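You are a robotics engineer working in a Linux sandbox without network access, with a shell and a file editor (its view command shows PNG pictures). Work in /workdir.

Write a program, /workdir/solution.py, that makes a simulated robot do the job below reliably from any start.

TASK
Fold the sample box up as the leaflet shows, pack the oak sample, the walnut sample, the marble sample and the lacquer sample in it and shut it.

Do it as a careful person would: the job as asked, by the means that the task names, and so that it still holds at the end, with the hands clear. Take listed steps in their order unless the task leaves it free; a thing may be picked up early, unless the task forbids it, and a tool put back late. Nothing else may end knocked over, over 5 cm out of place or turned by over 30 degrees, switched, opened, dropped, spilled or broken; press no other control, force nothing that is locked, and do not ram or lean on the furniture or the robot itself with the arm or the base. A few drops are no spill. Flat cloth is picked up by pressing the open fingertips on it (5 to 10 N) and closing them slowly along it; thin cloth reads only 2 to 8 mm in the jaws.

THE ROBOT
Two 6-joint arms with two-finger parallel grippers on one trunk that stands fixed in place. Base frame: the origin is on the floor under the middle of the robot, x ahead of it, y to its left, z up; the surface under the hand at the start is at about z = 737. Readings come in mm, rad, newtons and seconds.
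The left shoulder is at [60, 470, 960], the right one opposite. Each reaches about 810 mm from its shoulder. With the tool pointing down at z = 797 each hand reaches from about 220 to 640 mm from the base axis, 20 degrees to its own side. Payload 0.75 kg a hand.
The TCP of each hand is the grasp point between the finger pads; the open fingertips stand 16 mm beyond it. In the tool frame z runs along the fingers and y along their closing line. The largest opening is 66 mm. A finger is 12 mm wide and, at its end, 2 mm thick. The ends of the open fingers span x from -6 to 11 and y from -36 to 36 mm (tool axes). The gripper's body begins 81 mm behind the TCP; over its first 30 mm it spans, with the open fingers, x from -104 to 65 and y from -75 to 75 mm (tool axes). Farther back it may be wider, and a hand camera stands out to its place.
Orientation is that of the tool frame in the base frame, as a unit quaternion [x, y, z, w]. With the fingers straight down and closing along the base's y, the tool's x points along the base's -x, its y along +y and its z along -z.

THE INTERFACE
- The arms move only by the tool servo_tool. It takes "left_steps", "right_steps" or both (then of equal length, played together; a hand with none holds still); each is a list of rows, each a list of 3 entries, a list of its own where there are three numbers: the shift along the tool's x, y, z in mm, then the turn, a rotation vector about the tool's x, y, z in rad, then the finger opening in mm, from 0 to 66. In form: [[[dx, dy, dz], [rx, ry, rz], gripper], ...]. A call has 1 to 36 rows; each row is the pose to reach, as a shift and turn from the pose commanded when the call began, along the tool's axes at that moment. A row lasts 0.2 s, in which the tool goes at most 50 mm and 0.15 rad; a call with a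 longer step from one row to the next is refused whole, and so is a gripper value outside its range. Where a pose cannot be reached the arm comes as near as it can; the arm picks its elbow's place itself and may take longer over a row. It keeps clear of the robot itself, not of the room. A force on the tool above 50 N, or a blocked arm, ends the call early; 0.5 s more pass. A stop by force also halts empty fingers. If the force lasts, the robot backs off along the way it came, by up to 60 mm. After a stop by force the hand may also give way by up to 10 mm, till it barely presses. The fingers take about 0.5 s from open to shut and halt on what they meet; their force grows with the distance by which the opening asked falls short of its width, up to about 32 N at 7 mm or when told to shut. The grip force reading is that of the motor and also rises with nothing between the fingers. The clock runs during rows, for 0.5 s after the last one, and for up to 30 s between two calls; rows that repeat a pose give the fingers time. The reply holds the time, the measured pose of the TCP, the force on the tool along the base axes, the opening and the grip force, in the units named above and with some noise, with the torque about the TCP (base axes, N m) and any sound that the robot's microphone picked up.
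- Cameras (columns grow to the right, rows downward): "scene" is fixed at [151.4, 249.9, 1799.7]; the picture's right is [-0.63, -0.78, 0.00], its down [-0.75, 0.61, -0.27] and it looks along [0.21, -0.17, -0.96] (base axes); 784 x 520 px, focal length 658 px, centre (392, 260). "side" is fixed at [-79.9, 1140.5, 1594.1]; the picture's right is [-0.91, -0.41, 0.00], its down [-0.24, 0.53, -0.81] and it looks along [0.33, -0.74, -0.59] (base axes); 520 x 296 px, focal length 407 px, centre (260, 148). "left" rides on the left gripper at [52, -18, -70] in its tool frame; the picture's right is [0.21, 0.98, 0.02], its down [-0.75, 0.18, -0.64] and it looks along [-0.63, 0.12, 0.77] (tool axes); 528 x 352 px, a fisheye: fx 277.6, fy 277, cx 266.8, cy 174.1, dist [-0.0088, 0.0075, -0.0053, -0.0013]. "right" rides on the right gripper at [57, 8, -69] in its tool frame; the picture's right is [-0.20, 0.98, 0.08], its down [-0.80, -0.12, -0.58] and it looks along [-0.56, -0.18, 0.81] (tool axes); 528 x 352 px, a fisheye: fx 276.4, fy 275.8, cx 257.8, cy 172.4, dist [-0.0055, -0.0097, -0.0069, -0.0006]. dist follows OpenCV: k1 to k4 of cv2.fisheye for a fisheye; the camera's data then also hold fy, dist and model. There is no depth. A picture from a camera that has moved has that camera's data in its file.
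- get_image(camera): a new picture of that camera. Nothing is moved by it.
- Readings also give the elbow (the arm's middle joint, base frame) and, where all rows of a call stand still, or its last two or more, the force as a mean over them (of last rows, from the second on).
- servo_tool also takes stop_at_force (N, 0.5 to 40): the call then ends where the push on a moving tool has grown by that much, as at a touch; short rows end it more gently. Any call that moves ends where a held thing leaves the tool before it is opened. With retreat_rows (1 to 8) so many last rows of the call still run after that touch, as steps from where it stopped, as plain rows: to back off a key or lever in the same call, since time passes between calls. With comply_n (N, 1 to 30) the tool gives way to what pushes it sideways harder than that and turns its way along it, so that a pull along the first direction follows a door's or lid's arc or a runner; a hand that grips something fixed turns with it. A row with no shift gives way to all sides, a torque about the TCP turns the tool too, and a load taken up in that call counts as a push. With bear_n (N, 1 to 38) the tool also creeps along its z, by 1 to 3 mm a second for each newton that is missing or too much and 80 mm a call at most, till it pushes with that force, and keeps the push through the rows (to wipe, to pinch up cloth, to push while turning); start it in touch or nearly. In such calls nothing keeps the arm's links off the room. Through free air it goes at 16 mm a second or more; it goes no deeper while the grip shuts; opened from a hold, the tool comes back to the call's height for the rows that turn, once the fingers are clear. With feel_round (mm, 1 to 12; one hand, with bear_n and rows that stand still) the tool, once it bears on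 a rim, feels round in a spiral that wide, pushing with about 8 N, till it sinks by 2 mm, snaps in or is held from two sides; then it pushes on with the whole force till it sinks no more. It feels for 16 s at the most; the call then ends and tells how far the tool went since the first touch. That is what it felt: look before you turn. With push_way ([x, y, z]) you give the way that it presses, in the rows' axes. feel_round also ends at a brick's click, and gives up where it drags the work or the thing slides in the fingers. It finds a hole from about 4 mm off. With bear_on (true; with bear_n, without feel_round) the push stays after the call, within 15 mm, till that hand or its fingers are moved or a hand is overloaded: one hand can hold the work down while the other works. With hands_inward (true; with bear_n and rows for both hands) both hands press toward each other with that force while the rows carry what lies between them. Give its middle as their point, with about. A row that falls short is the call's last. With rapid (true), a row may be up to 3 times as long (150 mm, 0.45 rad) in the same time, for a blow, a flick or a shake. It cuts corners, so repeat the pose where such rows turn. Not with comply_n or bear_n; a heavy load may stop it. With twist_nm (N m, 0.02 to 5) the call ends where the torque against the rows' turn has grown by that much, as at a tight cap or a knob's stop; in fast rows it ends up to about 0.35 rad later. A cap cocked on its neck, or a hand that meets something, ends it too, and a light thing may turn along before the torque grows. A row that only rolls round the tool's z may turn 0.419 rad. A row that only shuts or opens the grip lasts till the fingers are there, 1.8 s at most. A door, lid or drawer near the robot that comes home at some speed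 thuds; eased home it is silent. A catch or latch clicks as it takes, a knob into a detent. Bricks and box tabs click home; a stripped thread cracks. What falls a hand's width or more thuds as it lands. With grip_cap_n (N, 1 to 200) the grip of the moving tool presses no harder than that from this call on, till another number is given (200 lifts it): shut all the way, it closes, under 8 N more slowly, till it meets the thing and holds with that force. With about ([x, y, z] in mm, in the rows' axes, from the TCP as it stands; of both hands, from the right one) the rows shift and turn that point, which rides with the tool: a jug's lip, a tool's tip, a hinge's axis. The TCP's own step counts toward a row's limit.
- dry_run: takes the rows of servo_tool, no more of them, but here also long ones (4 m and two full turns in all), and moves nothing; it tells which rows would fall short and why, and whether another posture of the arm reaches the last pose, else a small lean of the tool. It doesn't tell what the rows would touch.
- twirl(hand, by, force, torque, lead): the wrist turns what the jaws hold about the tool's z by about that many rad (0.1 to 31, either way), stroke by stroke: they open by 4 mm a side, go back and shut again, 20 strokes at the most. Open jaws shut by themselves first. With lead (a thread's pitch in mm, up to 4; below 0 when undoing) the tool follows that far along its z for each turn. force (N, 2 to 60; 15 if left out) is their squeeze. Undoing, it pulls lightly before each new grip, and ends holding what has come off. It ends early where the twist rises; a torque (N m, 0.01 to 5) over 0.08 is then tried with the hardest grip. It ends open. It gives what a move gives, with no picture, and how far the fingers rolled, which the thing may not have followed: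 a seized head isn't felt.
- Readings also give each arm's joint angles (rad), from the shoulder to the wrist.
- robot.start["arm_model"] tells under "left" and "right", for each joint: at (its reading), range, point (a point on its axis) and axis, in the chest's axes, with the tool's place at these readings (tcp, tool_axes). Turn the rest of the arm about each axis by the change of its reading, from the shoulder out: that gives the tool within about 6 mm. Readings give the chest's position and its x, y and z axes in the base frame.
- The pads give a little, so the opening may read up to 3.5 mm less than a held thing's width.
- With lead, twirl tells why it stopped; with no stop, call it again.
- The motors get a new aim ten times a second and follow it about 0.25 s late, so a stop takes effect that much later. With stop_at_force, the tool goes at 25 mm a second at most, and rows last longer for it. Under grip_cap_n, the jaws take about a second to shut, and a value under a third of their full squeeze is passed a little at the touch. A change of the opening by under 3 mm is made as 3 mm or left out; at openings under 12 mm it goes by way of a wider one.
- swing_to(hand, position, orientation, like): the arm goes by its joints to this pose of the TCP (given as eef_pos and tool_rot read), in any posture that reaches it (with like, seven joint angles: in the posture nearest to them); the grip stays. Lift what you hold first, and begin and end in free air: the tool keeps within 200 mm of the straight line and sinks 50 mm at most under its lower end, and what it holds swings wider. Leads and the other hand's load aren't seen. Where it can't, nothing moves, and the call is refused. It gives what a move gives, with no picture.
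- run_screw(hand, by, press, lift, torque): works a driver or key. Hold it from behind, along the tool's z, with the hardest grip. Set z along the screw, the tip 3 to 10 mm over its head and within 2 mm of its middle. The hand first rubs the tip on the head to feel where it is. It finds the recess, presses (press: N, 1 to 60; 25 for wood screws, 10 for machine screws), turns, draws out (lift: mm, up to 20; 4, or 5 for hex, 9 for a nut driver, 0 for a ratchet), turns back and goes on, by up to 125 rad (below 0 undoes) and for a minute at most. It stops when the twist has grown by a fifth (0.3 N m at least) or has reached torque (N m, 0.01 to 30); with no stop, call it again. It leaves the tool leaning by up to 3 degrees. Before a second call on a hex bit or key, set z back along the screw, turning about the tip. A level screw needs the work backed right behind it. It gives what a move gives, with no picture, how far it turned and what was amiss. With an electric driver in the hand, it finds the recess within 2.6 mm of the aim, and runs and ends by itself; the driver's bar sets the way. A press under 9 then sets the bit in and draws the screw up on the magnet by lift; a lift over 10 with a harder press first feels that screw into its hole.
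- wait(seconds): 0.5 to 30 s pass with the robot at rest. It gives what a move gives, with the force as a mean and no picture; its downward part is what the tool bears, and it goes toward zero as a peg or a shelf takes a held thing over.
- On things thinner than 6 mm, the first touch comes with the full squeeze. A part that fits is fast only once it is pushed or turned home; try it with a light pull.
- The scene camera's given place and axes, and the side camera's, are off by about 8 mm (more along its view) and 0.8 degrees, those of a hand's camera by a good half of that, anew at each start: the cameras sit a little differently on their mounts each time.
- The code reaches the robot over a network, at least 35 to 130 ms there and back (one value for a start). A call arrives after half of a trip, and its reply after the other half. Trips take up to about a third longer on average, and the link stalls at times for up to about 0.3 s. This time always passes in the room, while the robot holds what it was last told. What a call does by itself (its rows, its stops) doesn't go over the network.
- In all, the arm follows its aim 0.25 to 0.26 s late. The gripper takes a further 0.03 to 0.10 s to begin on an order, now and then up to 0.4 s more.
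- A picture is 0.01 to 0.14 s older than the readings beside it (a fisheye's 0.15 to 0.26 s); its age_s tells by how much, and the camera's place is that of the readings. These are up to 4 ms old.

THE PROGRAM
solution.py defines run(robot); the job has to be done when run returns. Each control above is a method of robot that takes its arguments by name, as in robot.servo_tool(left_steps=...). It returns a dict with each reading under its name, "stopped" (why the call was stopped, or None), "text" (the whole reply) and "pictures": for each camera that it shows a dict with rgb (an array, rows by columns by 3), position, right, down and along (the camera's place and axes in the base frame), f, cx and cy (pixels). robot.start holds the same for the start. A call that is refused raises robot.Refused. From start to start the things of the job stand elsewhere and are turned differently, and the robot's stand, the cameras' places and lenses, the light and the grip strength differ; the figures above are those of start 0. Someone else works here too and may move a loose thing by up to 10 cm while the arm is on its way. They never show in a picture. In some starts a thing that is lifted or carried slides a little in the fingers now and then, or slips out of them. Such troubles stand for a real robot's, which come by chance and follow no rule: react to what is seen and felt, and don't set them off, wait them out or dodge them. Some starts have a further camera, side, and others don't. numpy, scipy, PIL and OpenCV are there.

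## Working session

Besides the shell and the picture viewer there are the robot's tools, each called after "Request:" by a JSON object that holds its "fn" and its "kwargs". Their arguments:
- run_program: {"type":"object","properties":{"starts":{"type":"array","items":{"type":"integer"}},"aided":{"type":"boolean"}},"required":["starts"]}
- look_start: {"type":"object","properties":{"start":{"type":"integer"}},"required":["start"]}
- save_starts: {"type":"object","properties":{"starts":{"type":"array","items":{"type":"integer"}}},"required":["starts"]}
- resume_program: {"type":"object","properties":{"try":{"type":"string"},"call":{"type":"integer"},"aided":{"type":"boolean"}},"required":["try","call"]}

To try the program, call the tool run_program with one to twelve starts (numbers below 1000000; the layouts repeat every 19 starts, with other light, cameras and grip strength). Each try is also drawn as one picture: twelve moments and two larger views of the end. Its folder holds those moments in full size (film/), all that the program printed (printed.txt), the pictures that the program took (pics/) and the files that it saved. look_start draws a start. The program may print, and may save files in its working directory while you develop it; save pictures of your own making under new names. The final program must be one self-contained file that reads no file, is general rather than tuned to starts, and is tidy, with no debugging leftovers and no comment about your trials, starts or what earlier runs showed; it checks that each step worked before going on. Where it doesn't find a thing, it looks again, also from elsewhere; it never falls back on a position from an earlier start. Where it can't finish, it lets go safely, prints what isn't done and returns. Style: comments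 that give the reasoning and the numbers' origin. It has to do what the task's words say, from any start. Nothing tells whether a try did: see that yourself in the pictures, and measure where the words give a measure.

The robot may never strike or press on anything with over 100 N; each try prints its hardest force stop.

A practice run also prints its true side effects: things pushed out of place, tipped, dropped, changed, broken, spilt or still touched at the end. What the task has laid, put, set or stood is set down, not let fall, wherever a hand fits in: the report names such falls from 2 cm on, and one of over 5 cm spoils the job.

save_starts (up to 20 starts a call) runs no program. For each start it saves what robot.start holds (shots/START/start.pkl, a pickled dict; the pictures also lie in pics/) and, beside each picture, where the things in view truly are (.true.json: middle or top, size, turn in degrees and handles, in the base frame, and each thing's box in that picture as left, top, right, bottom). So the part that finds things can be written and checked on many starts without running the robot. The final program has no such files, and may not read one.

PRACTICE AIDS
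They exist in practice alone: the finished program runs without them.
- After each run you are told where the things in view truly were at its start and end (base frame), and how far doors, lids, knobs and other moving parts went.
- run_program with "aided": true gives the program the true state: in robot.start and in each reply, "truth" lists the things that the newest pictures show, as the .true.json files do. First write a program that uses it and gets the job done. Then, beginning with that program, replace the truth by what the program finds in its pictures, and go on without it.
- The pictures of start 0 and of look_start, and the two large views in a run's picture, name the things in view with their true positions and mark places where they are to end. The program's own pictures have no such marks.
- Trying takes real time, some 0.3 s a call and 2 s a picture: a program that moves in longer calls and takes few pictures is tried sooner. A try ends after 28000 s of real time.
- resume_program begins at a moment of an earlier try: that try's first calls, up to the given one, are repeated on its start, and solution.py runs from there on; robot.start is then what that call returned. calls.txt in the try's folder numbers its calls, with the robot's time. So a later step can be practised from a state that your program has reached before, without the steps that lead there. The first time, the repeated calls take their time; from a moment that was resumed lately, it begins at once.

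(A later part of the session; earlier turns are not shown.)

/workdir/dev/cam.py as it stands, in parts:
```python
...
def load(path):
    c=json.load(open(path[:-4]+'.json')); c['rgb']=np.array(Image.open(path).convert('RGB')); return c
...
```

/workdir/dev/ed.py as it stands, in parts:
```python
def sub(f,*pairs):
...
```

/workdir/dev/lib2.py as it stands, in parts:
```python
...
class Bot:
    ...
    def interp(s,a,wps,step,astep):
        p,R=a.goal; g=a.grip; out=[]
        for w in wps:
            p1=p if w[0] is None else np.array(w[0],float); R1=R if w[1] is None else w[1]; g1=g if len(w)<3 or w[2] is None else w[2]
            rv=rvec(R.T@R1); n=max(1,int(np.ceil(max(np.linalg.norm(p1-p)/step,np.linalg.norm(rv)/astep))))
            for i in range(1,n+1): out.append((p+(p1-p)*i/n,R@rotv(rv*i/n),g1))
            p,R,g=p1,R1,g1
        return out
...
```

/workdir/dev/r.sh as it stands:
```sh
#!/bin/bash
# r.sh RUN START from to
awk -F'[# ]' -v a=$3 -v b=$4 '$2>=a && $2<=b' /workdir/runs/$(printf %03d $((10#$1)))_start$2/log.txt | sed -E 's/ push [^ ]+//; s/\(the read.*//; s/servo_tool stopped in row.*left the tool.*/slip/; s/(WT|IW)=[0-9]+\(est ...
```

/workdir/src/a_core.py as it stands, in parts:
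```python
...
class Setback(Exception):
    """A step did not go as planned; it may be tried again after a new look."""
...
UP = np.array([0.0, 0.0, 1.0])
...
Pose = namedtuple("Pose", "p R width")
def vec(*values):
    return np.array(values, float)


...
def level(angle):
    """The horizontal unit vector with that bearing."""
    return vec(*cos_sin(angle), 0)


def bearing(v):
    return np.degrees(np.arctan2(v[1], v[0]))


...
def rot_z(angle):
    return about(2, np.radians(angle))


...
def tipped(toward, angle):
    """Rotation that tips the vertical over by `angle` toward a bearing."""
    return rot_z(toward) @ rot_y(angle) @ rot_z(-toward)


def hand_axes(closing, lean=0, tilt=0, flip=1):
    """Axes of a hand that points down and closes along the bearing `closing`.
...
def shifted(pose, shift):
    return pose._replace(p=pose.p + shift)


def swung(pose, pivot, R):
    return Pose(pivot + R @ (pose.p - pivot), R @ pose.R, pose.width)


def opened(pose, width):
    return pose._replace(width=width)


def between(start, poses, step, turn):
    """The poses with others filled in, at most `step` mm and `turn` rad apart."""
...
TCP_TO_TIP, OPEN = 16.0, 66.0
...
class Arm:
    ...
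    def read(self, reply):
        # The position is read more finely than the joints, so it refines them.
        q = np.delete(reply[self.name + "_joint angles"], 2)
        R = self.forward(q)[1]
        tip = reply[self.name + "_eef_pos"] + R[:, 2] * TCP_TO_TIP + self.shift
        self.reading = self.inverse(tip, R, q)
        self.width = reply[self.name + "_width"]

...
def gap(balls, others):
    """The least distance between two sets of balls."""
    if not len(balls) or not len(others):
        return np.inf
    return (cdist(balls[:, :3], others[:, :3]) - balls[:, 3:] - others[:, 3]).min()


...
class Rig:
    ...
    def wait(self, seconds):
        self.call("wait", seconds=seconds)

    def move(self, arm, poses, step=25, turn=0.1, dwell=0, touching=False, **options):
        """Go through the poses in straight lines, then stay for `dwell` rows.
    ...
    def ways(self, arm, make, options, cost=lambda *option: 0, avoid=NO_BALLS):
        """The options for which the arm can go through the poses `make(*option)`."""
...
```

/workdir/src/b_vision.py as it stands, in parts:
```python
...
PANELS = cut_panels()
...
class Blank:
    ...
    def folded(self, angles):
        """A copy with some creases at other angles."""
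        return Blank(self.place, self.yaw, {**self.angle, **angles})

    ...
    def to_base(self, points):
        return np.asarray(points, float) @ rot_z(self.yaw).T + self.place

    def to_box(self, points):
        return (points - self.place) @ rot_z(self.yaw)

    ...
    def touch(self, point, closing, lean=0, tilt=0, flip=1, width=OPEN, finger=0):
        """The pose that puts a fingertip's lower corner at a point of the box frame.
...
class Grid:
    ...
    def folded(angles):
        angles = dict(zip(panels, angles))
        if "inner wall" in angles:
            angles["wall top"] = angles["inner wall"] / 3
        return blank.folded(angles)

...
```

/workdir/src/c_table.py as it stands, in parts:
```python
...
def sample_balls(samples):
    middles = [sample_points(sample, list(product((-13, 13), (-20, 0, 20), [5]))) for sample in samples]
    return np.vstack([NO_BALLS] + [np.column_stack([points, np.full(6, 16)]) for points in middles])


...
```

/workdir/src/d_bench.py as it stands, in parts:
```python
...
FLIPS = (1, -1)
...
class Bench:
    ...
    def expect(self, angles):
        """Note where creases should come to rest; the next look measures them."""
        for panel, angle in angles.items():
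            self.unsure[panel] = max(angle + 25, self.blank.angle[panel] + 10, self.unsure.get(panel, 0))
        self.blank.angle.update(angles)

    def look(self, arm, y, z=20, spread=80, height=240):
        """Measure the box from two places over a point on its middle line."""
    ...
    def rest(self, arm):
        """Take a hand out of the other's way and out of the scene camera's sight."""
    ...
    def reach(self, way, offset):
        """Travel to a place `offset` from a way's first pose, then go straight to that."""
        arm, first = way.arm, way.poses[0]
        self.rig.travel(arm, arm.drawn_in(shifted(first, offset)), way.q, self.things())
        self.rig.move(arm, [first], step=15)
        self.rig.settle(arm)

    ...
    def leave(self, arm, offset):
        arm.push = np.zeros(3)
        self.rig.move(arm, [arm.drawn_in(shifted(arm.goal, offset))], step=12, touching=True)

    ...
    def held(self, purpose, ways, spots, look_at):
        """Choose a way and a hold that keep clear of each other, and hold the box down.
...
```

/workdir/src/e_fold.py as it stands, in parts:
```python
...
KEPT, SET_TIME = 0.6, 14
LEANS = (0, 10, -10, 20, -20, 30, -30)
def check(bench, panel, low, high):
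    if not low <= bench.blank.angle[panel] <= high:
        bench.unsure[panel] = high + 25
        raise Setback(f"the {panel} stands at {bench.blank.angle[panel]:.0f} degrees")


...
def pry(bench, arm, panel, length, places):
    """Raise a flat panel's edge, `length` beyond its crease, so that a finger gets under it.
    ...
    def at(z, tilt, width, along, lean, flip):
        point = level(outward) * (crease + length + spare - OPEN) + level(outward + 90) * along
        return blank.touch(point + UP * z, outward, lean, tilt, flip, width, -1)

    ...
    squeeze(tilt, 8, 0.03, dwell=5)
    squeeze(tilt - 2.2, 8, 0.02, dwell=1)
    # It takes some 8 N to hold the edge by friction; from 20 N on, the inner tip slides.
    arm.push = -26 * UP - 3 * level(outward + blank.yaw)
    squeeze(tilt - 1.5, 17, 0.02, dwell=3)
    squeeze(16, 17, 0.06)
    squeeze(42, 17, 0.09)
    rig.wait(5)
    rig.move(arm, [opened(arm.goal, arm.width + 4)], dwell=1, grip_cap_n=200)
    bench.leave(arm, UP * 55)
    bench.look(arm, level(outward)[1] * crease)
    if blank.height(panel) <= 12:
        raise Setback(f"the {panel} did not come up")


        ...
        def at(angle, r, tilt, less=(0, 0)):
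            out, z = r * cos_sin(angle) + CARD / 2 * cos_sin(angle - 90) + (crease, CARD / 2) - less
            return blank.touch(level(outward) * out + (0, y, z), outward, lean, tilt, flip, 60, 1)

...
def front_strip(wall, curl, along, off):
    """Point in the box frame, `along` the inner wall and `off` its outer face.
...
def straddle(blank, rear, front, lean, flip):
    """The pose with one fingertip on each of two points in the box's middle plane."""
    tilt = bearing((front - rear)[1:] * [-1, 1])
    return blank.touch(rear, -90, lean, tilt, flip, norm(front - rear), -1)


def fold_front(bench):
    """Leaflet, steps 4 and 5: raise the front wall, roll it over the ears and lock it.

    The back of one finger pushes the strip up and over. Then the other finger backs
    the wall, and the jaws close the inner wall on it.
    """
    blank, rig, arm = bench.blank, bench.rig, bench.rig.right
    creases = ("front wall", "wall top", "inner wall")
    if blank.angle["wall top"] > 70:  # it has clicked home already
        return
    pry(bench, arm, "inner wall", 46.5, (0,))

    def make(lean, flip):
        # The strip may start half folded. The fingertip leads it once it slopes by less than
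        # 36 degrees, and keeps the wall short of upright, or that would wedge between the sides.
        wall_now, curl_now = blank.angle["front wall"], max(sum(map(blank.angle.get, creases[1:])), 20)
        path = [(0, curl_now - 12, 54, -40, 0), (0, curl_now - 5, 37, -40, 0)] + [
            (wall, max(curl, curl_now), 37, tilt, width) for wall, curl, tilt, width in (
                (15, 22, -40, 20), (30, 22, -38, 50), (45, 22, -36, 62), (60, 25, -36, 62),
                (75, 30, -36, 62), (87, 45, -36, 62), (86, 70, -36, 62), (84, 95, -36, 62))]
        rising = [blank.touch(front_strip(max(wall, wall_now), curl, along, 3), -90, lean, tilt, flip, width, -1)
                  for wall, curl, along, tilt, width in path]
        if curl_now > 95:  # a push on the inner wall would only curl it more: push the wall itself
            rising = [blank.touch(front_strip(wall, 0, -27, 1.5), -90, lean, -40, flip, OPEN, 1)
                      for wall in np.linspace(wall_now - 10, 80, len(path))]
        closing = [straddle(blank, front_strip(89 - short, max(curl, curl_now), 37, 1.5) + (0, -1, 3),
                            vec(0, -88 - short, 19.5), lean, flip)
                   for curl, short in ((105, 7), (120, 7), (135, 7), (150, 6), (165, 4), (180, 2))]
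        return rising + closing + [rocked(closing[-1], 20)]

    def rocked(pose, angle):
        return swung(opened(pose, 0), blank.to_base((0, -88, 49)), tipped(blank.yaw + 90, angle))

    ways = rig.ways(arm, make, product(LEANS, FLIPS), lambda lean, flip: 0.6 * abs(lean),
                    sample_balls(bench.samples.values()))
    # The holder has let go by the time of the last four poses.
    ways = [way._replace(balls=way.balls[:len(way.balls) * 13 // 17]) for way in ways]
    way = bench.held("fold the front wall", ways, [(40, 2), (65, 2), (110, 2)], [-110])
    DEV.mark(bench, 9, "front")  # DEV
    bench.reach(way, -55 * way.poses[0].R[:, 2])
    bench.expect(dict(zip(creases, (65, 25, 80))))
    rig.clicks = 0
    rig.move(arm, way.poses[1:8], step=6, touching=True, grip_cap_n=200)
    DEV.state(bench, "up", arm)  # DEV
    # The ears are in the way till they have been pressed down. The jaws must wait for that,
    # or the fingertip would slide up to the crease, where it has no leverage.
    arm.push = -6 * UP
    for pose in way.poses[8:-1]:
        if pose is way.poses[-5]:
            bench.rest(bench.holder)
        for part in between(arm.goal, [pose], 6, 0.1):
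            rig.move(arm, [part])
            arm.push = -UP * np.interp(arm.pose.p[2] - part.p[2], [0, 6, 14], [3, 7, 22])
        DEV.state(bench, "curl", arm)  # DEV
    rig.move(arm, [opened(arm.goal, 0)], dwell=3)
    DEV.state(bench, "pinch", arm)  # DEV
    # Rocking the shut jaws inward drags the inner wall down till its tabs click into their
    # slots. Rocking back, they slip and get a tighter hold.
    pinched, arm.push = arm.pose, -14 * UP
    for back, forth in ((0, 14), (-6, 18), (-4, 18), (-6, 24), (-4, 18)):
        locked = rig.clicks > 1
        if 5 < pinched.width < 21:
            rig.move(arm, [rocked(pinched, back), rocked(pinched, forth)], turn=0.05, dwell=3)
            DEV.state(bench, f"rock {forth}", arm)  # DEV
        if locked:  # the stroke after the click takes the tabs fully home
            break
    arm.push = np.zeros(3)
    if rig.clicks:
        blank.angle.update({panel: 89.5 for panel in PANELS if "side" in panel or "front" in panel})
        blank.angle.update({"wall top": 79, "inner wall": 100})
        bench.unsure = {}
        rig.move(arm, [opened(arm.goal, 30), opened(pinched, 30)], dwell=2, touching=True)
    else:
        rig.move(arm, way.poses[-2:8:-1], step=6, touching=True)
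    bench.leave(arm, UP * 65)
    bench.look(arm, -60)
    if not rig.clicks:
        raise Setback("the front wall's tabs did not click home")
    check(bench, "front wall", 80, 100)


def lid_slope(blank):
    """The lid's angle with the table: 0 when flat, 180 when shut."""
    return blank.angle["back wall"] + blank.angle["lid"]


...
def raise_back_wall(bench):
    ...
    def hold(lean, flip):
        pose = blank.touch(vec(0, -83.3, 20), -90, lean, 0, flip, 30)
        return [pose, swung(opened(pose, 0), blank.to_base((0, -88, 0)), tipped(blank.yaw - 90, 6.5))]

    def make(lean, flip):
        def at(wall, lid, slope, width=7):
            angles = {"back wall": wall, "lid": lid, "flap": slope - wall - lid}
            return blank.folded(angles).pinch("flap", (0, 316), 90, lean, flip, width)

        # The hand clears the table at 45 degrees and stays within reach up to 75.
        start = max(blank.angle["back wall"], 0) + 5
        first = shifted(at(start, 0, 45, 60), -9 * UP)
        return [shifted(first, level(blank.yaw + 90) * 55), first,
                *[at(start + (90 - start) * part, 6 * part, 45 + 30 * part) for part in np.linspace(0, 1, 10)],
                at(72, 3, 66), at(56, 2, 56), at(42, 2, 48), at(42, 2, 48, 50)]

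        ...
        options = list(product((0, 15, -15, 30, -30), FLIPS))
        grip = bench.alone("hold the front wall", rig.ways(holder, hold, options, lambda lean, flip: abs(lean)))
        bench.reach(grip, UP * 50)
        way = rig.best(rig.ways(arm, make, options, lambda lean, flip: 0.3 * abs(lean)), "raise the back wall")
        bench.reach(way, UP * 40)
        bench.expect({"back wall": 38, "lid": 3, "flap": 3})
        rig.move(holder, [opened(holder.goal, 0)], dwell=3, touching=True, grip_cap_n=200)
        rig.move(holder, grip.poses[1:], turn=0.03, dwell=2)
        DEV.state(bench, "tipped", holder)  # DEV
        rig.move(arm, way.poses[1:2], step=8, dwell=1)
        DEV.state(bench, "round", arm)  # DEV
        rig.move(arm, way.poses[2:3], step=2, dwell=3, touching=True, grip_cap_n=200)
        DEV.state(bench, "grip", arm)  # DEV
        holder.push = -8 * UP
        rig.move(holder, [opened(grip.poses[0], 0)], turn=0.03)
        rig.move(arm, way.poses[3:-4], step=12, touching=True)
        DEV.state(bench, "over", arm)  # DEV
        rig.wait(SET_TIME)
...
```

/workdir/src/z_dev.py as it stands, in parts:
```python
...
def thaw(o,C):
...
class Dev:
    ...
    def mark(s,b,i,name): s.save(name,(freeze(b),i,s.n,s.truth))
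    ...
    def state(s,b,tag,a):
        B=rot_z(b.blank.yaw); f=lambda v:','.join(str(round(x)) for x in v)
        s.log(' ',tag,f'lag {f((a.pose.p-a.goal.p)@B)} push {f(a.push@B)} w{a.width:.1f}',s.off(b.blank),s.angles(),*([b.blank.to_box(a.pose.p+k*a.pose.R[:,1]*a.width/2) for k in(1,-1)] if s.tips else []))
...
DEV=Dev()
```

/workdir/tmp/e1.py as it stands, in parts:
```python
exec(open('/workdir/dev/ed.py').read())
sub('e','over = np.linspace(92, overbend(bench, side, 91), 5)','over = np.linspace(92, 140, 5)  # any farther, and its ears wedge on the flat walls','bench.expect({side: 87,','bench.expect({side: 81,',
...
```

```bash
cd /workdir && for d in runs/07[5-9]* runs/08*; do if grep -q " rock " $d/log.txt 2>/dev/null; then echo $d; grep -E " pinch | rock |click" $d/log.txt | sed -E 's/ push [^ ]+//; s/ err [^ ]+//; s/^#[0-9]+ +//; s/!! servo_tool heard: //; s/lag //; s/IW=[0-9]+//' | tr '\n' '|' | sed -E 's/ +/ /g' | cut -c1-520; echo; fi; done; python3 - <<'E'
import json,glob
t=json.load(open(sorted(glob.glob('/workdir/shots/1/pics/*scene*.true.json'))[0]))
for x in (t if isinstance(t,list) else t['things']):
    if 'wall top' in x['name'] or 'inner' in x['name'] or x['name']=='sample box': print(x)
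E
```

```text
runs/075_start14
pinch 0,-5,-6 w9.5 tilt4 |rock 12 -1,5,0 w11.0 tilt4 BW=4|rock -6 -2,-11,-10 w8.2 tilt6 BW=-2|rock 6 -3,-4,-8 w8.8 tilt1 WT=62 BW=1|rock 12 -1,1,0 w9.5 tilt4 BW=4|rock 17 0,3,1 w12.5 tilt5 |rock 22 0,5,4 w15.5 tilt5 |rock -6 -3,-11,-10 w8.2 tilt6 WT=58 BW=-2|rock 8 -2,-3,-6 w9.0 tilt2 WT=64 BW=2|rock 16 0,3,2 w11.5 tilt5 BW=5|rock 22 1,4,2 w15.8 tilt5 |rock 28 1,7,5 w19.0 tilt6 WT=62|SETBACK the front wall's tabs did not click home|

runs/076_start14
pinch 0,-2,-4 w8.0 |rock 12 0,5,-2 w11.5 WT=77 |rock -6 0,-6,0 w8.0 tilt4 WT=60 |rock 6 0,2,-1 w9.0 WT=70 |click, click|rock 12 0,4,-2 w11.8 WT=80 |

runs/084_start2
pinch 0,2,0 w8.3 tilt2 WT=57 RS=88|rock 14 0,6,-1 w12.3 WT=78 LS=89|click, click|rock 18 -1,8,-2 w14.6 WT=89 |click, click|rock 18 0,7,-2 w14.7 |

runs/088_start0
pinch -1,-3,-2 w8.3 WT=56|rock 14 0,5,-2 w13.0 WT=62 |rock 18 -1,6,-3 w15.1 tilt1 WT=68 |rock 18 -2,4,-4 w15.8 tilt1 WT=74 |click, click|rock 24 -2,5,-3 w19.4 tilt2 WT=80 BW=2|click, click|rock 18 -1,2,-3 w15.5 tilt2 WT=82 |

runs/088_start1
pinch -1,-2,-3 w0.0 |SETBACK the front wall's tabs did not click home|pinch -1,-2,-1 w8.3 WT=57 |rock 14 0,5,-2 w12.5 WT=61 |rock 18 -2,5,-5 w15.6 |rock 18 -2,3,-6 w15.9 |rock 24 -2,5,-5 w19.2 tilt2 WT=63 |rock 18 -3,1,-6 w15.9 tilt2 |SETBACK the front wall's tabs did not click home|

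runs/088_start3
pinch -1,-3,-4 w8.1 tilt1 WT=57|rock 14 0,6,-2 w12.7 WT=78 BW=0|click, click|rock 18 -1,3,-3 w15.4 WT=82 |click, click|rock 18 -1,3,-3 w15.7 tilt1 RS=89 LS=89|

{'name': 'sample box', 'centre': [373.0, 129.0, 738.0], 'size': [183.0, 173.0, 3.0], 'yaw': -12.0, 'tilt': 0, 'foot_top_z': [737.0, 740.0], 'box': [273, 289, 375, 391]}
{'name': 'sample box wall top', 'centre': [345.0, -7.0, 738.0], 'moves': 'turns', 'axis': [-0.98, 0.2, 0.0], 'pivot': [346.0, -3.0, 738.0], 'now': -0.0, 'shut_open': [90.0, 0.0], 'box': [389, 305, 405, 364]}
{'name': 'sample box inner wall', 'centre': [339.0, -33.0, 738.0], 'handles': [[336.0, -48.0, 738.0]], 'moves': 'turns', 'axis': [-0.98, 0.2, 0.0], 'pivot': [344.0, -10.0, 738.0], 'now': 0.0, 'shut_open': [90.0, 0.0], 'box': [388, 274, 430, 363]}
```

```bash
cd /workdir && cat dev/load.py && cat dev/ed.py && cat dev/mk.py && sed -n '/^class Blank/,/^def find_edges/p' src/b_vision.py
```

```text
import glob,json,pickle,sys,time
for _f in sorted(glob.glob('/workdir/src/*.py')): exec(compile(open(_f).read(),_f,'exec'))
from PIL import Image
np.set_printoptions(precision=2,suppress=True,linewidth=220)
DEV.f=sys.stdout
class Fake:
    Refused=KeyError
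    def __init__(s,n):
        s.start=pickle.load(open(f'/workdir/shots/{n}/start.pkl','rb')); s.T={}
        for f in glob.glob(f'/workdir/shots/{n}/pics/*.true.json'):
            for t in json.load(open(f))['things']: s.T[t['name']]=t
def sheet(ims,cols,out='/workdir/tmp/s.png'):
    ims=list(ims); ims+=[ims[0]*0]*(-len(ims)%cols)
    Image.fromarray(np.vstack([np.hstack(ims[i:i+cols]) for i in range(0,len(ims),cols)])).save(out)
def replay(d):
    rec,T=pickle.load(open(d+'/rec.pkl','rb'))
    class R: start=rec[0]
    rig=Rig(R); V0=[View(p,rig,getattr(rig,k,None)) for k,p in rec[0]['pictures'].items()]; M={v.arm.name:v.on_tool for v in V0 if v.arm}; V=[]
    def home(a): a.reading=a.posture(Pose(vec(290,330*a.side,960),hand_axes(90),66))
    for r in rec[1:]:
        (k,p),=r['pictures'].items(); [home(a) for a in rig.arms]; a=getattr(rig,k,None)
        if a:
            Rt=from_rotvec(to_rotvec(vec(p['right'],p['down'],p['along']).T))@M[k][1].T; a.reading=a.posture(Pose(p['position']-Rt@M[k][0],Rt,66))
        V.append(View(p,rig,a))
    for v in V0: v.learn_colours(WORK_AREA.at_height(737))
    b=Blank([0,0,737],0); search_blank(V0,b)
    for v in V0+V: v.learn_colours(WORK_AREA.at_height(737),b.to_base(np.mgrid[-80:80:10,-170:300:10,3:4].T[0]))
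    return rig,V0,V,T,b
def overlay(v,b,e=None):
    im=v.rgb.copy(); im[v.hidden>0]=im[v.hidden>0]//2+[60,0,0]
    for u in v.project(b.rim()[0]): cv2.circle(im,tuple(np.round(np.clip(u,-999,999)).astype(int).tolist()),0,(255,0,255),-1)
    for u in (e or find_edges(v,b,4)).uv: cv2.circle(im,tuple(np.round(u).astype(int).tolist()),1,(0,255,0),-1)
    return im
def load_look(f):
    st,vs,T,fresh=pickle.loads(zlib.decompress(open(f,'rb').read())); C={}; b=thaw(st,C); views=thaw(vs,C)
    rim,outward,_=b.blank.rim()
    for v in views: v.develop(); v.learn_colours(b.table.bare(b.blank),(rim-10*outward)[None])
    t=T.get('sample box')
    true=t and Blank([*t['centre'][:2],b.blank.place[2]],t['yaw'],{n:T[n]['now'] for n in PANELS if 'now' in T.get(n,{})})
    return b,views,true,fresh
def sub(f,*pairs):
    import glob
    p=glob.glob(f'/workdir/src/{f}_*.py')[0] if len(f)==1 else f; s=open(p).read()
    for a,b in zip(pairs[::2],pairs[1::2]):
        if isinstance(a,tuple):
            i=s.index(a[0]); j=s.index(a[1],i+1) if a[1] else len(s); s=s[:i]+b+s[j:]
        else:
            assert s.count(a)==1,(s.count(a),a); s=s.replace(a,b)
    open(p,'w').write(s)
"""mk.py [final] [extra.py|code|state_N.pkz] : build solution.py from src/*.py"""
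import sys,glob,re,base64,pickle,zlib
final='final' in sys.argv
src=''.join(open(f).read() for f in sorted(glob.glob('/workdir/src/[a-y]_*.py')))
if final: src=''.join(l for l in src.splitlines(True) if not l.rstrip().endswith('# DEV'))
else:
    src+=open('/workdir/src/z_dev.py').read()
    for a in sys.argv[1:]:
        if a.endswith('.pkz'): d=open(a,'rb').read(); src+=f'\nDEV.STATE={base64.b64encode(d)!r}\n'; print('resume at call',pickle.loads(zlib.decompress(d))[2])
        else: src+='\n'+(open(a).read() if a.endswith('.py') else a)+'\n'
open('/workdir/solution.py','w').write(src); compile(src,'solution.py','exec'); print(len(src.splitlines()),'lines')
class Blank:
    """Where the blank lies and how far each crease is folded."""

    def __init__(self, place, yaw, angles=()):
        self.place, self.yaw = np.array(place, float), yaw
        self.angle = {**dict.fromkeys(PANELS, 0.0), **dict(angles)}

    def folded(self, angles):
        """A copy with some creases at other angles."""
        return Blank(self.place, self.yaw, {**self.angle, **angles})

    def slid(self, shift, turn, pivot):
        """A copy that has turned about a point of the box frame while that has shifted."""
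        return Blank(self.to_base(pivot + rot_z(turn / 2) @ shift - rot_z(turn) @ pivot), self.yaw + turn, self.angle)

    def to_base(self, points):
        return np.asarray(points, float) @ rot_z(self.yaw).T + self.place

    def to_box(self, points):
        return (points - self.place) @ rot_z(self.yaw)

    def frames(self):
        """For each panel the turn and shift from the flat blank to the base frame."""
        frames = {None: (rot_z(self.yaw), self.place)}
        for name, panel in PANELS.items():
            R, shift = frames[panel.parent]
            if self.angle[name]:
                fold = tipped(panel.outward, -self.angle[name])
                crease = vec(*cos_sin(panel.outward) * panel.crease, CARD / 2)
                R, shift = R @ fold, shift + R @ (crease - fold @ crease)
            frames[name] = R, shift
        return frames

    def rim(self):
        """The panels' rim points, their outward normals and the normals of their faces."""
        frames = self.frames()
        R, shift = (np.array([frames[name][k] for name in PANELS])[RIM_OWNER] for k in (0, 1))
        return (np.einsum("nij,nj->ni", R, RIM) + shift,
                np.einsum("nij,nj->ni", R, RIM_NORMAL), R[:, :, 2])

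    def height(self, panel):
        return self.rim()[0][RIM_OWNER == list(PANELS).index(panel), 2].max() - self.place[2]

    def balls(self):
        """Small balls along the edges and across the faces of what stands off the table."""
        rim = self.rim()[0]
        lid = rim[RIM_OWNER == list(PANELS).index("lid")]
        points = np.vstack([rim[::2], (lid[::6] + lid.mean(axis=0)) / 2])
        points = points[points[:, 2] > self.place[2] + 10]
        return np.column_stack([points, np.full(len(points), CARD / 2)])

    def touch(self, point, closing, lean=0, tilt=0, flip=1, width=OPEN, finger=0):
        """The pose that puts a fingertip's lower corner at a point of the box frame.

        `finger` is 1 for the one on the side of the bearing `closing`, -1 for the
        other and 0 for the middle between them.
        """
        R = hand_axes(closing, lean, tilt, flip)
        corner = vec(-6 * np.sign(round(R[2, 0], 2)), finger * flip * width / 2, 0)
        return Pose(self.to_base(point - R @ corner), rot_z(self.yaw) @ R, width)

    def pinch(self, panel, point, coming_from, lean, flip, width):
        """The pose of jaws round a panel; point and bearing are those in the flat blank."""
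        R, shift = self.frames()[panel]
        return Pose(R @ vec(*point, CARD / 2) + shift, R @ hand_axes(coming_from, lean, -90, flip), width)


def filled(outlines, shape):
    """Mask of the panels, given their rim points' places in a picture or a map."""
    mask = np.zeros(shape, np.uint8)
    corners = np.round(np.clip(outlines, -3000, 3000) * 8).astype(np.int32)
    for index in range(len(PANELS)):
        cv2.fillPoly(mask, [corners[RIM_OWNER == index]], 1, shift=3)
    return mask


# Rim points found in a picture: which ones, on which face, where, the edge's normal
# there, and how many points were due to be found.
Edges = namedtuple("Edges", "index face uv normal due")


def find_edges(view, blank, search):
```

```bash
cd /workdir && cat > tmp/c1.py <<'E'
exec(open('/workdir/dev/load.py').read())
st,i,n,T=pickle.loads(zlib.decompress(open('runs/088_start1/front.pkz','rb').read())); b=thaw(st,{}); rig=b.rig; blank=b.blank
print(n,blank.place,blank.yaw)
res=[]
for rx,rlean,rflip in product((0,25,40),(0,10,-10),FLIPS):
    def mk():
        p=straddle(blank,vec(rx,-78,19.5),vec(rx,-90,19.5),rlean,rflip)
        return [swung(opened(p,8),blank.to_base((0,-88,49)),tipped(blank.yaw+90,a)) for a in (-4,8,16)]
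    w=rig.ways(rig.right,mk,[()])
    if not w: continue
    def ml(x,lean,tilt,flip):
        R=hand_axes(0,lean,tilt,flip)
        return [Pose(blank.to_base((x,-81,z)),rot_z(blank.yaw)@R,0) for z in (70,50)]
    best=[]
    for l in rig.ways(rig.left,ml,product((-50,-65),(5,12,20,30),(15,25,35),FLIPS)):
        best.append((round(min(gap(l.balls,w[0].balls)+10,l.margin)),round(l.margin),l.option))
    print(rx,rlean,rflip,'bodyx',(-w[0].poses[0].R[:,2]).round(2),[x for x in sorted(best,key=lambda x:-x[0]+0.5*x[2][1]+0.5*x[2][2])[:4]])
E
python3 tmp/c1.py
```

```text
444 [397.44 -34.12 736.13] -1.9022808682597843
0 0 1 bodyx [-0.   -0.07  1.  ] [(-29, 48, (-65, 30, 15, 1)), (-39, 31, (-65, 12, 15, 1)), (-39, 31, (-65, 12, 15, -1)), (-38, 16, (-65, 5, 25, 1))]
0 0 -1 bodyx [-0.   -0.07  1.  ] [(-9, 17, (-65, 5, 35, 1)), (-17, 16, (-65, 5, 25, 1)), (-17, 16, (-65, 5, 25, -1)), (-10, 18, (-65, 12, 35, 1))]
0 10 1 bodyx [ 0.17 -0.07  0.98] [(-24, 48, (-65, 30, 15, 1)), (-24, 48, (-65, 30, 15, -1)), (-25, 48, (-50, 30, 15, 1)), (-26, 48, (-50, 30, 15, -1))]
0 10 -1 bodyx [ 0.17 -0.07  0.98] [(5, 17, (-65, 5, 35, 1)), (-3, 16, (-65, 5, 25, 1)), (-3, 16, (-65, 5, 25, -1)), (4, 18, (-65, 12, 35, 1))]
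0 -10 1 bodyx [-0.18 -0.06  0.98] [(-37, 16, (-65, 5, 25, 1)), (-37, 16, (-65, 5, 25, -1)), (-31, 48, (-50, 30, 15, 1)), (-31, 48, (-50, 30, 15, -1))]
0 -10 -1 bodyx [-0.18 -0.06  0.98] [(-22, 16, (-65, 5, 25, 1)), (-22, 16, (-65, 5, 25, -1)), (-18, 17, (-65, 5, 35, 1)), (-23, 35, (-65, 12, 25, 1))]
25 0 1 bodyx [-0.   -0.07  1.  ] [(-19, 17, (-65, 5, 35, 1)), (-19, 18, (-65, 12, 35, 1)), (-31, 31, (-65, 12, 15, 1)), (-31, 31, (-65, 12, 15, -1))]
25 0 -1 bodyx [-0.   -0.07  1.  ] [(16, 17, (-65, 5, 35, 1)), (8, 16, (-65, 5, 25, 1)), (8, 16, (-65, 5, 25, -1)), (15, 18, (-65, 12, 35, 1))]
25 10 1 bodyx [ 0.17 -0.07  0.98] [(-4, 17, (-65, 5, 35, 1)), (-5, 18, (-65, 12, 35, 1)), (-7, 20, (-65, 20, 35, 1)), (-5, 25, (-65, 30, 35, 1))]
25 10 -1 bodyx [ 0.17 -0.07  0.98] [(16, 16, (-65, 5, 25, 1)), (16, 16, (-65, 5, 25, -1)), (18, 35, (-65, 12, 25, 1)), (17, 17, (-65, 5, 35, 1))]
25 -10 1 bodyx [-0.18 -0.06  0.98] [(-22, 17, (-65, 5, 35, 1)), (-22, 18, (-65, 12, 35, 1)), (-34, 16, (-65, 5, 25, 1)), (-34, 16, (-65, 5, 25, -1))]
25 -10 -1 bodyx [-0.18 -0.06  0.98] [(6, 17, (-65, 5, 35, 1)), (-1, 16, (-65, 5, 25, 1)), (-1, 16, (-65, 5, 25, -1)), (6, 18, (-65, 12, 35, 1))]
40 0 1 bodyx [-0.   -0.07  1.  ] [(-5, 17, (-65, 5, 35, 1)), (-6, 18, (-65, 12, 35, 1)), (-8, 20, (-65, 20, 35, 1)), (-23, 16, (-65, 5, 25, 1))]
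40 0 -1 bodyx [-0.   -0.07  1.  ] [(23, 35, (-65, 12, 25, 1)), (15, 31, (-65, 12, 15, 1)), (15, 31, (-65, 12, 15, -1)), (16, 16, (-65, 5, 25, 1))]
40 10 1 bodyx [ 0.17 -0.07  0.98] [(11, 17, (-65, 5, 35, 1)), (10, 18, (-65, 12, 35, 1)), (8, 20, (-65, 20, 35, 1)), (-4, 17, (-50, 5, 35, 1))]
40 10 -1 bodyx [ 0.17 -0.07  0.98] [(29, 35, (-65, 12, 25, 1)), (28, 35, (-65, 20, 25, 1)), (28, 33, (-50, 12, 35, 1)), (16, 16, (-65, 5, 25, 1))]
40 -10 1 bodyx [-0.18 -0.06  0.98] [(-10, 17, (-65, 5, 35, 1)), (-10, 18, (-65, 12, 35, 1)), (-19, 16, (-65, 5, 25, 1)), (-19, 16, (-65, 5, 25, -1))]
40 -10 -1 bodyx [-0.18 -0.06  0.98] [(14, 16, (-65, 5, 25, 1)), (14, 16, (-65, 5, 25, -1)), (17, 17, (-65, 5, 35, 1)), (13, 35, (-65, 12, 25, 1))]
```

```bash
cd /workdir && cat > tmp/e.py <<'E'
exec(open('/workdir/dev/ed.py').read())
sub('e',
'''    rig.move(arm, [opened(arm.goal, arm.width + 4)], dwell=1, grip_cap_n=200)
    bench.leave(arm, UP * 55)''',
'''    arm.push = -8 * UP
    rig.move(arm, [opened(shifted(arm.goal, UP * 2), arm.width + 4)], dwell=1, grip_cap_n=200)
    bench.leave(arm, UP * 55)''',
'''    tilt = bearing((front - rear)[1:] * [-1, 1])''','''    tilt = bearing((front - rear)[1:] * [-1, 1])''',
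('''def fold_front(bench):''','''def lid_slope'''),
'''def fold_front(bench):
    """Leaflet, steps 4 and 5: raise the front wall, roll it over the ears and lock it.

    The back of one finger pushes the strip up and over. Then the other finger backs
    the wall, and the jaws close the inner wall on it.
    """
    blank, rig, arm = bench.blank, bench.rig, bench.rig.right
    creases = ("front wall", "wall top", "inner wall")
    if blank.angle["wall top"] > 70:  # it has clicked home already
        return
    pry(bench, arm, "inner wall", 46.5, (0,))

    def make(lean, flip):
        # The strip may start half folded. The fingertip leads it once it slopes by less than
        # 36 degrees, and keeps the wall short of upright, or that would wedge between the sides.
        wall_now, curl_now = blank.angle["front wall"], max(sum(map(blank.angle.get, creases[1:])), 25)
        path = [(0, curl_now - 18, 54, -40, 0), (0, curl_now - 10, 37, -40, 0)] + [
            (wall, max(curl, curl_now - 3), 37, tilt, width) for wall, curl, tilt, width in (
                (15, 22, -40, 20), (30, 22, -38, 50), (45, 22, -36, 62), (60, 25, -36, 62),
                (75, 30, -36, 62), (87, 45, -36, 62), (86, 70, -36, 62), (84, 95, -36, 62))]
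        rising = [blank.touch(front_strip(max(wall, wall_now), curl, along, 3), -90, lean, tilt, flip, width, -1)
                  for wall, curl, along, tilt, width in path]
        if curl_now > 95:  # a push on the inner wall would only curl it more: push the wall itself
            rising = [blank.touch(front_strip(wall, 0, -27, 1.5), -90, lean, -40, flip, OPEN, 1)
                      for wall in np.linspace(wall_now - 10, 80, len(path))]
        closing = [straddle(blank, front_strip(89 - short, max(curl, curl_now), 37, 1.5) + (0, -1, 3),
                            vec(0, -88 - short, 19.5), lean, flip)
                   for curl, short in ((105, 7), (120, 7), (135, 7), (150, 6), (165, 4), (180, 2))]
        # It works off the middle, to leave room for the other hand on the wall.
        return [shifted(pose, level(blank.yaw) * 35) for pose in (*rising, *closing, rocked(blank, closing[-1], 18))]

    def press(lean, tilt, flip):
        return [Pose(blank.to_base((-60, -81, z)), rot_z(blank.yaw) @ hand_axes(0, lean, tilt, flip), 0)
                for z in (62, 53)]

    thumb = rig.best(rig.ways(rig.left, press, product((12, 20, 28), (26, 34), FLIPS),
                              lambda lean, tilt, flip: 0.5 * lean + 0.2 * tilt), "press on the front wall")
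    ways = rig.ways(arm, make, product(LEANS, FLIPS), lambda lean, flip: 0.6 * abs(lean),
                    sample_balls(bench.samples.values()))
    # The other hand holds the floor down for the first 13 poses and is on the wall at the 17th.
    ways = [way._replace(balls=np.vstack(np.split(way.balls, 17)[:13])) for way in ways
            if gap(np.split(way.balls, 17)[-1], thumb.balls) > -5]
    way = bench.held("fold the front wall", ways, [(40, 2), (65, 2), (110, 2)], [-110])
    DEV.mark(bench, 9, "front")  # DEV
    bench.reach(way, -55 * way.poses[0].R[:, 2])
    bench.expect(dict(zip(creases, (65, 25, 80))))
    rig.clicks = 0
    rig.move(arm, way.poses[1:8], step=6, touching=True, grip_cap_n=200)
    DEV.state(bench, "up", arm)  # DEV
    # The ears are in the way till they have been pressed down. The jaws must wait for that,
    # or the fingertip would slide up to the crease, where it has no leverage.
    arm.push = -6 * UP
    for pose in way.poses[8:-1]:
        if pose is way.poses[-5]:
            bench.rest(bench.holder)
        for part in between(arm.goal, [pose], 6, 0.1):
            rig.move(arm, [part])
            arm.push = -UP * np.interp(arm.pose.p[2] - part.p[2], [0, 6, 14], [3, 7, 22])
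        DEV.state(bench, "curl", arm)  # DEV
    rig.move(arm, [opened(arm.goal, 0)], dwell=3)
    DEV.state(bench, "pinch", arm)  # DEV
    if 5 < arm.width < 21:
        lock_front(bench, thumb)
    arm.push = np.zeros(3)
    if rig.clicks:
        blank.angle.update({panel: 89.5 for panel in PANELS if "side" in panel or "front" in panel})
        blank.angle.update({"wall top": 82, "inner wall": 98})
        bench.unsure = {}
        rig.move(arm, [opened(arm.goal, 30), opened(way.make(*way.option)[-2], 30)], dwell=2, touching=True)
    else:
        rig.move(arm, way.make(*way.option)[-2:8:-1], step=6, touching=True)
    bench.leave(arm, UP * 65)
    bench.look(arm, -60)
    if not rig.clicks:
        raise Setback("the front wall's tabs did not click home")
    check(bench, "front wall", 80, 100)


def rocked(blank, pose, angle):
    """Shut jaws on the front wall, tipped inward about its top."""
    return swung(opened(pose, 0), blank.to_base((0, -88, 49)), tipped(blank.yaw + 90, angle))


def lock_front(bench, thumb):
    """Get the pinched inner wall's tabs down into their slots, which takes some 30 N.

    The left fingertips press on the wall's top, and rocking the right jaws drags it down.
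    """
    blank, rig, arm = bench.blank, bench.rig, bench.rig.right
    pinched = arm.pose
    blank.place = blank.to_base((0, blank.to_box(pinched.p)[1] + 83.5, 0))  # the box has followed the jaws
    blank.angle.update({"front wall": 90, "wall top": 57, "inner wall": 123})
    thumb = thumb._replace(poses=thumb.make(*thumb.option))
    bench.reach(thumb, -45 * thumb.poses[0].R[:, 2])
    rig.move(thumb.arm, thumb.poses[1:], step=3, touching=True)
    DEV.state(bench, "thumb", thumb.arm)  # DEV
    thumb.arm.push, arm.push = -26 * UP, -10 * UP
    rig.move(thumb.arm, thumb.poses[1:], dwell=1)
    DEV.state(bench, f"thumb {DEV.force['left']}", thumb.arm)  # DEV
    # Rocking back, the jaws slip and get a tighter hold.
    for back, forth in ((0, 14), (-4, 18), (-4, 18), (-4, 22), (-4, 18)):
        locked = rig.clicks > 1
        rig.move(arm, [rocked(blank, pinched, back), rocked(blank, pinched, forth)], turn=0.05, dwell=3)
        DEV.state(bench, f"rock {forth} {DEV.force['left']}", arm)  # DEV
        if locked:  # the stroke after the click takes the tabs fully home
            break
    rig.wait(SET_TIME)
    bench.leave(thumb.arm, -50 * thumb.arm.goal.R[:, 2])
    bench.rest(thumb.arm)


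''',
'tipped(blank.yaw - 90, 6.5))]','tipped(blank.yaw - 90, 10))]',
'''        start = max(blank.angle["back wall"], 0) + 5
        first = shifted(at(start, 0, 45, 60), -9 * UP)''',
'''        start = max(blank.angle["back wall"], 0) + 7
        first = shifted(at(start, 0, 45, 60), -8 * UP)''',
'''        DEV.state(bench, "tipped", holder)  # DEV
''','''        DEV.state(bench, f"tipped {DEV.truth.get('flap', {}).get('centre')}", holder)  # DEV
''')
E
python3 tmp/e.py && python3 dev/mk.py runs/088_start1/state_9.pkz "DEV.patience=1;DEV.last=10;DEV.tips=True"
```

```text
resume at call 366
2387 lines
```

```bash
cd /workdir && cat > tmp/e.py <<'E'
exec(open('/workdir/dev/ed.py').read())
sub('e',
'''    if 5 < arm.width < 21:
        lock_front(bench, thumb)''','''    pinched = arm.pose
    if 5 < pinched.width < 21:
        lock_front(bench, thumb)''',
'opened(way.make(*way.option)[-2], 30)','opened(pinched, 30)',
'way.make(*way.option)[-2:8:-1]','way.poses[-2:8:-1]')
E
python3 tmp/e.py && python3 dev/mk.py runs/088_start1/state_9.pkz "DEV.patience=1;DEV.last=10;DEV.tips=True"
```

```text
resume at call 366
2388 lines
```

Request:
{"fn": "resume_program", "kwargs": {"try": "088_start1", "call": 366, "aided": true}}

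```text
start 1: the program ran to its end; ended at 990 s after 76 calls; force stops 0; side effects: none; picture: runs/089_start1/film.png
truly, at the start (base frame, mm): sample box middle [373.0, 129.0, 738.0], turned -12.0 degrees; oak sample middle [449.0, -283.0, 745.0], turned 145.0 degrees; sample box inside top [373.0, 130.0, 740.0], turned -12.0 degrees; walnut sample middle [561.0, -149.0, 745.0], turned -105.0 degrees; marble sample middle [254.0, -151.0, 745.0], turned -112.0 degrees; lacquer sample middle [224.0, -258.0, 745.0], turned 69.0 degrees; sample box left front ear middle [237.0, 42.0, 738.0], turned to -0.0 degrees (shut 90.0, open 0.0); sample box front wall middle [350.0, 20.0, 738.0], turned to -0.0 degrees (shut 90.0, open 0.0); sample box left side middle [260.0, 152.0, 738.0], turned to 0.0 degrees (shut 90.0, open 0.0); sample box wall top middle [345.0, -7.0, 738.0], turned to -0.0 degrees (shut 90.0, open 0.0); sample box inner wall middle [339.0, -33.0, 738.0], turned to 0.0 degrees (shut 90.0, open 0.0); sample box right front ear middle [463.0, -5.0, 738.0], turned to -0.0 degrees (shut 90.0, open 0.0); sample box left back ear middle [282.0, 260.0, 738.0], turned to 0.0 degrees (shut 90.0, open 0.0); sample box back wall middle [395.0, 237.0, 738.0], turned to -0.0 degrees (shut 90.0, open 0.0); sample box right side middle [486.0, 105.0, 738.0], turned to 0.0 degrees (shut 90.0, open 0.0); sample box right back ear middle [508.0, 213.0, 738.0], turned to 0.0 degrees (shut 90.0, open 0.0)
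truly, at the end (base frame, mm): sample box middle [348.0, -32.0, 738.0], turned 9.0 degrees; oak sample middle [489.0, -304.0, 745.0], turned 112.0 degrees; sample box inside top [348.0, -30.0, 740.0], turned 9.0 degrees; walnut sample middle [562.0, -230.0, 745.0], turned -65.0 degrees; marble sample middle [289.0, -342.0, 745.0], turned -60.0 degrees; lacquer sample middle [224.0, -258.0, 745.0], turned 69.0 degrees; sample box lid flap middle [297.0, 281.0, 739.0], turned to 0.9 degrees (shut 90.0, open 0.0); sample box lid middle [313.0, 181.0, 738.0], turned to -0.1 degrees (shut 90.0, open 0.0); sample box wall top middle [367.0, -147.0, 780.0], turned to 32.6 degrees (shut 90.0, open 0.0); sample box right lid wing middle [417.0, 202.0, 738.0], turned to 0.0 degrees (shut 90.0, open 0.0); sample box inner wall middle [364.0, -125.0, 792.0], turned to 73.7 degrees (shut 90.0, open 0.0); sample box left lid wing middle [209.0, 167.0, 738.0], turned to 0.1 degrees (shut 90.0, open 0.0); sample box left front ear middle [296.0, -127.0, 767.0], turned to 86.2 degrees (shut 90.0, open 0.0); sample box front wall middle [365.0, -132.0, 757.0], turned to 52.3 degrees (shut 90.0, open 0.0); sample box right front ear middle [427.0, -105.0, 766.0], turned to 87.4 degrees (shut 90.0, open 0.0); sample box back wall middle [330.0, 77.0, 738.0], turned to 0.1 degrees (shut 90.0, open 0.0)
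truly, parts that move: sample box left front ear turns from 90 (shut) to 0 (open) degrees: -0 at the start, -0 to 144.3 on the way, 86.2 at the end; sample box front wall turns from 90 (shut) to 0 (open) degrees: -0 at the start, -0.2 to 90.6 on the way, 52.3 at the end; sample box left side turns from 90 (shut) to 0 (open) degrees: 0 at the start, 0 to 133 on the way, 87.5 at the end; sample box wall top turns from 90 (shut) to 0 (open) degrees: -0 at the start, -0.9 to 59.8 on the way, 32.6 at the end; sample box inner wall turns from 90 (shut) to 0 (open) degrees: 0 at the start, -0.3 to 125.8 on the way, 73.7 at the end; sample box right front ear turns from 90 (shut) to 0 (open) degrees: -0 at the start, -4.3 to 146.5 on the way, 87.4 at the end; sample box left back ear turns from 90 (shut) to 0 (open) degrees: 0 at the start, -0.2 to 156.2 on the way, 93.1 at the end; sample box back wall turns from 90 (shut) to 0 (open) degrees: -0 at the start, -3.8 to 0.6 on the way, 0.1 at the end
Could not fold and lock the front wall: the left arm was stopped: out of reach.
```

```bash
cd /workdir && dev/r.sh 89 1 380 900 | grep -v curl
```

```text
#380 tipped 16.0 is 16.5 G15.0 lag -2,-8,0 w49.4 err 0,2,-1,0 WT=8 IW=13 [ -1.7 -136.8 2.7] [ -1.9 -184.2 16.8]
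#381 tipped 42.0 is 42.5 G16.9 lag 0,-6,1 w46.3 err 0,0,-1,0 WT=3 IW=47 [ -0.1 -135. 3.4] [ -0.2 -169.1 34.7]
#388 look 0.94 [342. -10.] 10 err 1,2,-1,0 WT=-1(est 6) IW=23(est 19)
#388 plan press on the front wall left (12, 26, 1) 11 11
#388 held fold the front wall (0, -1) 22 ((40, 2), 0, 0, -1, 66.0) 23 22 False
#398 look 0.97 [342. -10.] 11 err 0,2,-1,1 WT=-1(est 6)
#404 up lag 1,0,1 w61.6 err -1,2,-1,1 FW=82 WT=9 IW=42 [ 35.7 -65.7 86.7] [ 35.5 -115.5 50.3]
#414 !! slip
#420 !! slip
#423 !! slip
#429 pinch lag -3,-2,-5 w8.1 err 2,6,-1,1 WT=57 [ 31.7 -83.2 14.3] [ 31.7 -91.3 14.5]
#430 tight travel left [-12, -7, -5, -3, -5]
#433 thumb lag 1,0,2 w0.0 err 2,2,-1,1 IW=121 [-58.9 -80.9 54.6] [-58.9 -80.9 54.6]
#434 !! servo_tool left hand out of reach, approached as far as the arm can: row 4 (row 4: the arm would meet the robot's body; short by 11.0 mm and 0.017 rad)
#434 SETBACK the left arm was stopped: out of reach
```

```bash
cd /workdir && cat > tmp/e.py <<'E'
exec(open('/workdir/dev/ed.py').read())
sub('e',
'''    arm.push = -8 * UP
    rig.move(arm, [opened(shifted(arm.goal, UP * 2), arm.width + 4)], dwell=1, grip_cap_n=200)
    bench.leave(arm, UP * 55)''',
'''    # The jaws open about the inner tip, which presses less, lest they drive it into the table.
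    arm.push, held = -10 * UP, arm.pose
    rig.move(arm, [opened(shifted(held, UP + way.option[2] * held.R[:, 1] * more / 2), held.width + more)
                   for more in (0, 0, 4, 8, 12)], dwell=1)
    bench.leave(arm, UP * 55 + level(outward + blank.yaw) * 8)''',
"for z in (62, 53)]","for z in (62, 53, 25)]  # the last is where the soft arm is commanded to",
"rig.move(thumb.arm, thumb.poses[1:], step=3, touching=True)","rig.move(thumb.arm, thumb.poses[1:2], step=3, touching=True)",
"rig.move(thumb.arm, thumb.poses[1:], dwell=1)","rig.move(thumb.arm, thumb.poses[1:2], dwell=1)",
"product((12, 20, 28), (26, 34), FLIPS)","product((12, 20, 28), (20, 26, 34), FLIPS)",
"0.5 * lean + 0.2 * tilt","0.5 * lean + 0.5 * abs(tilt - 28)")
E
python3 tmp/e.py; grep -n "grip_cap_n" src/*.py | cut -c1-140
```

```text
src/e_fold.py:63:        rig.move(arm, [opened(pose, 42)], turn=turn, dwell=dwell, grip_cap_n=force)
src/e_fold.py:163:        rig.move(arm, way.poses[1:2], dwell=3, grip_cap_n=200)
src/e_fold.py:239:    rig.move(arm, way.poses[1:8], step=6, touching=True, grip_cap_n=200)
src/e_fold.py:353:        rig.move(holder, [opened(holder.goal, 0)], dwell=3, touching=True, grip_cap_n=200)
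src/e_fold.py:358:        rig.move(arm, way.poses[2:3], step=2, dwell=3, touching=True, grip_cap_n=200)
src/e_fold.py:403:        rig.move(arm, way.poses[1:2], dwell=4, touching=True, grip_cap_n=200)
src/e_fold.py:486:    rig.move(arm, way.poses[1:2], step=6, touching=True, grip_cap_n=200)
src/f_pack.py:279:    rig.move(arm, [opened(down, 0)], dwell=4, touching=True, grip_cap_n=200)
```

```bash
cd /workdir && sed -i 's/for more in (0, 0, 4, 8, 12)\], dwell=1)/for more in (0, 0, 4, 8, 12)], dwell=1, grip_cap_n=200)/' src/e_fold.py && python3 dev/mk.py runs/088_start1/state_9.pkz "DEV.patience=1;DEV.last=10;DEV.tips=True"
```

```text
resume at call 366
2390 lines
```

Request:
{"fn": "resume_program", "kwargs": {"try": "088_start1", "call": 366, "aided": true}}

```text
start 1: the program ran to its end; ended at 881 s after 19 calls; force stops 1, the hardest at 50 N; side effects: none; picture: runs/090_start1/film.png
truly, at the start (base frame, mm): sample box middle [373.0, 129.0, 738.0], turned -12.0 degrees; oak sample middle [449.0, -283.0, 745.0], turned 145.0 degrees; sample box inside top [373.0, 130.0, 740.0], turned -12.0 degrees; walnut sample middle [561.0, -149.0, 745.0], turned -105.0 degrees; marble sample middle [254.0, -151.0, 745.0], turned -112.0 degrees; lacquer sample middle [224.0, -258.0, 745.0], turned 69.0 degrees; sample box left front ear middle [237.0, 42.0, 738.0], turned to -0.0 degrees (shut 90.0, open 0.0); sample box front wall middle [350.0, 20.0, 738.0], turned to -0.0 degrees (shut 90.0, open 0.0); sample box left side middle [260.0, 152.0, 738.0], turned to 0.0 degrees (shut 90.0, open 0.0); sample box wall top middle [345.0, -7.0, 738.0], turned to -0.0 degrees (shut 90.0, open 0.0); sample box inner wall middle [339.0, -33.0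, 738.0], turned to 0.0 degrees (shut 90.0, open 0.0); sample box right front ear middle [463.0, -5.0, 738.0], turned to -0.0 degrees (shut 90.0, open 0.0); sample box left back ear middle [282.0, 260.0, 738.0], turned to 0.0 degrees (shut 90.0, open 0.0); sample box back wall middle [395.0, 237.0, 738.0], turned to -0.0 degrees (shut 90.0, open 0.0); sample box right side middle [486.0, 105.0, 738.0], turned to 0.0 degrees (shut 90.0, open 0.0); sample box right back ear middle [508.0, 213.0, 738.0], turned to 0.0 degrees (shut 90.0, open 0.0)
truly, at the end (base frame, mm): sample box middle [396.0, -36.0, 738.0], turned -2.0 degrees; oak sample middle [489.0, -304.0, 745.0], turned 112.0 degrees; sample box inside top [396.0, -35.0, 740.0], turned -2.0 degrees; walnut sample middle [562.0, -230.0, 745.0], turned -65.0 degrees; marble sample middle [289.0, -342.0, 745.0], turned -60.0 degrees; lacquer sample middle [224.0, -258.0, 745.0], turned 69.0 degrees; sample box lid flap middle [409.0, 281.0, 738.0], turned to -0.0 degrees (shut 90.0, open 0.0); sample box left lid wing middle [299.0, 187.0, 738.0], turned to 0.0 degrees (shut 90.0, open 0.0); sample box inner wall middle [390.0, -200.0, 745.0], turned to 16.9 degrees (shut 90.0, open 0.0); sample box lid middle [405.0, 180.0, 738.0], turned to 0.0 degrees (shut 90.0, open 0.0); sample box wall top middle [391.0, -174.0, 738.0], turned to 0.3 degrees (shut 90.0, open 0.0); sample box left front ear middle [325.0, -119.0, 768.0], turned to 86.1 degrees (shut 90.0, open 0.0); sample box front wall middle [392.0, -147.0, 738.0], turned to -0.0 degrees (shut 90.0, open 0.0); sample box right front ear middle [459.0, -124.0, 767.0], turned to 87.3 degrees (shut 90.0, open 0.0); sample box right lid wing middle [510.0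, 179.0, 738.0], turned to 0.0 degrees (shut 90.0, open 0.0); sample box left back ear middle [329.0, 48.0, 767.0], turned to 93.3 degrees (shut 90.0, open 0.0)
truly, parts that move: sample box left front ear turns from 90 (shut) to 0 (open) degrees: -0 at the start, -0 to 86.2 on the way, 86.1 at the end; sample box front wall turns from 90 (shut) to 0 (open) degrees: -0 at the start, -0.1 to -0 on the way, -0 at the end; sample box left side turns from 90 (shut) to 0 (open) degrees: 0 at the start, 0 to 78.3 on the way, 78.3 at the end; sample box wall top turns from 90 (shut) to 0 (open) degrees: -0 at the start, -0 to 6.3 on the way, 0.3 at the end; sample box inner wall turns from 90 (shut) to 0 (open) degrees: 0 at the start, -0.4 to 16.9 on the way, 16.9 at the end; sample box right front ear turns from 90 (shut) to 0 (open) degrees: -0 at the start, -0 to 87.4 on the way, 87.3 at the end; sample box left back ear turns from 90 (shut) to 0 (open) degrees: 0 at the start, 0 to 93.3 on the way, 93.3 at the end; sample box back wall turns from 90 (shut) to 0 (open) degrees: -0 at the start, -0 to -0 on the way, 0 at the end
Could not fold and lock the front wall: the right arm was stopped: stopped in row 6 (right hand): the force on the tool passed its limit at 50 N (the readings are from after the stop); the commanded pose is now the measured one.
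```

```bash
cd /workdir && dev/r.sh 90 1 381 900 | grep -v -E "curl|slip"
```

```text
#381 !! servo_tool stopped in row 6 (right hand): the force on the tool passed its limit at 50 N 
#381 SETBACK the right arm was stopped: stopped in row 6 (right hand): the force on the tool passed its limit at 50 N 
```

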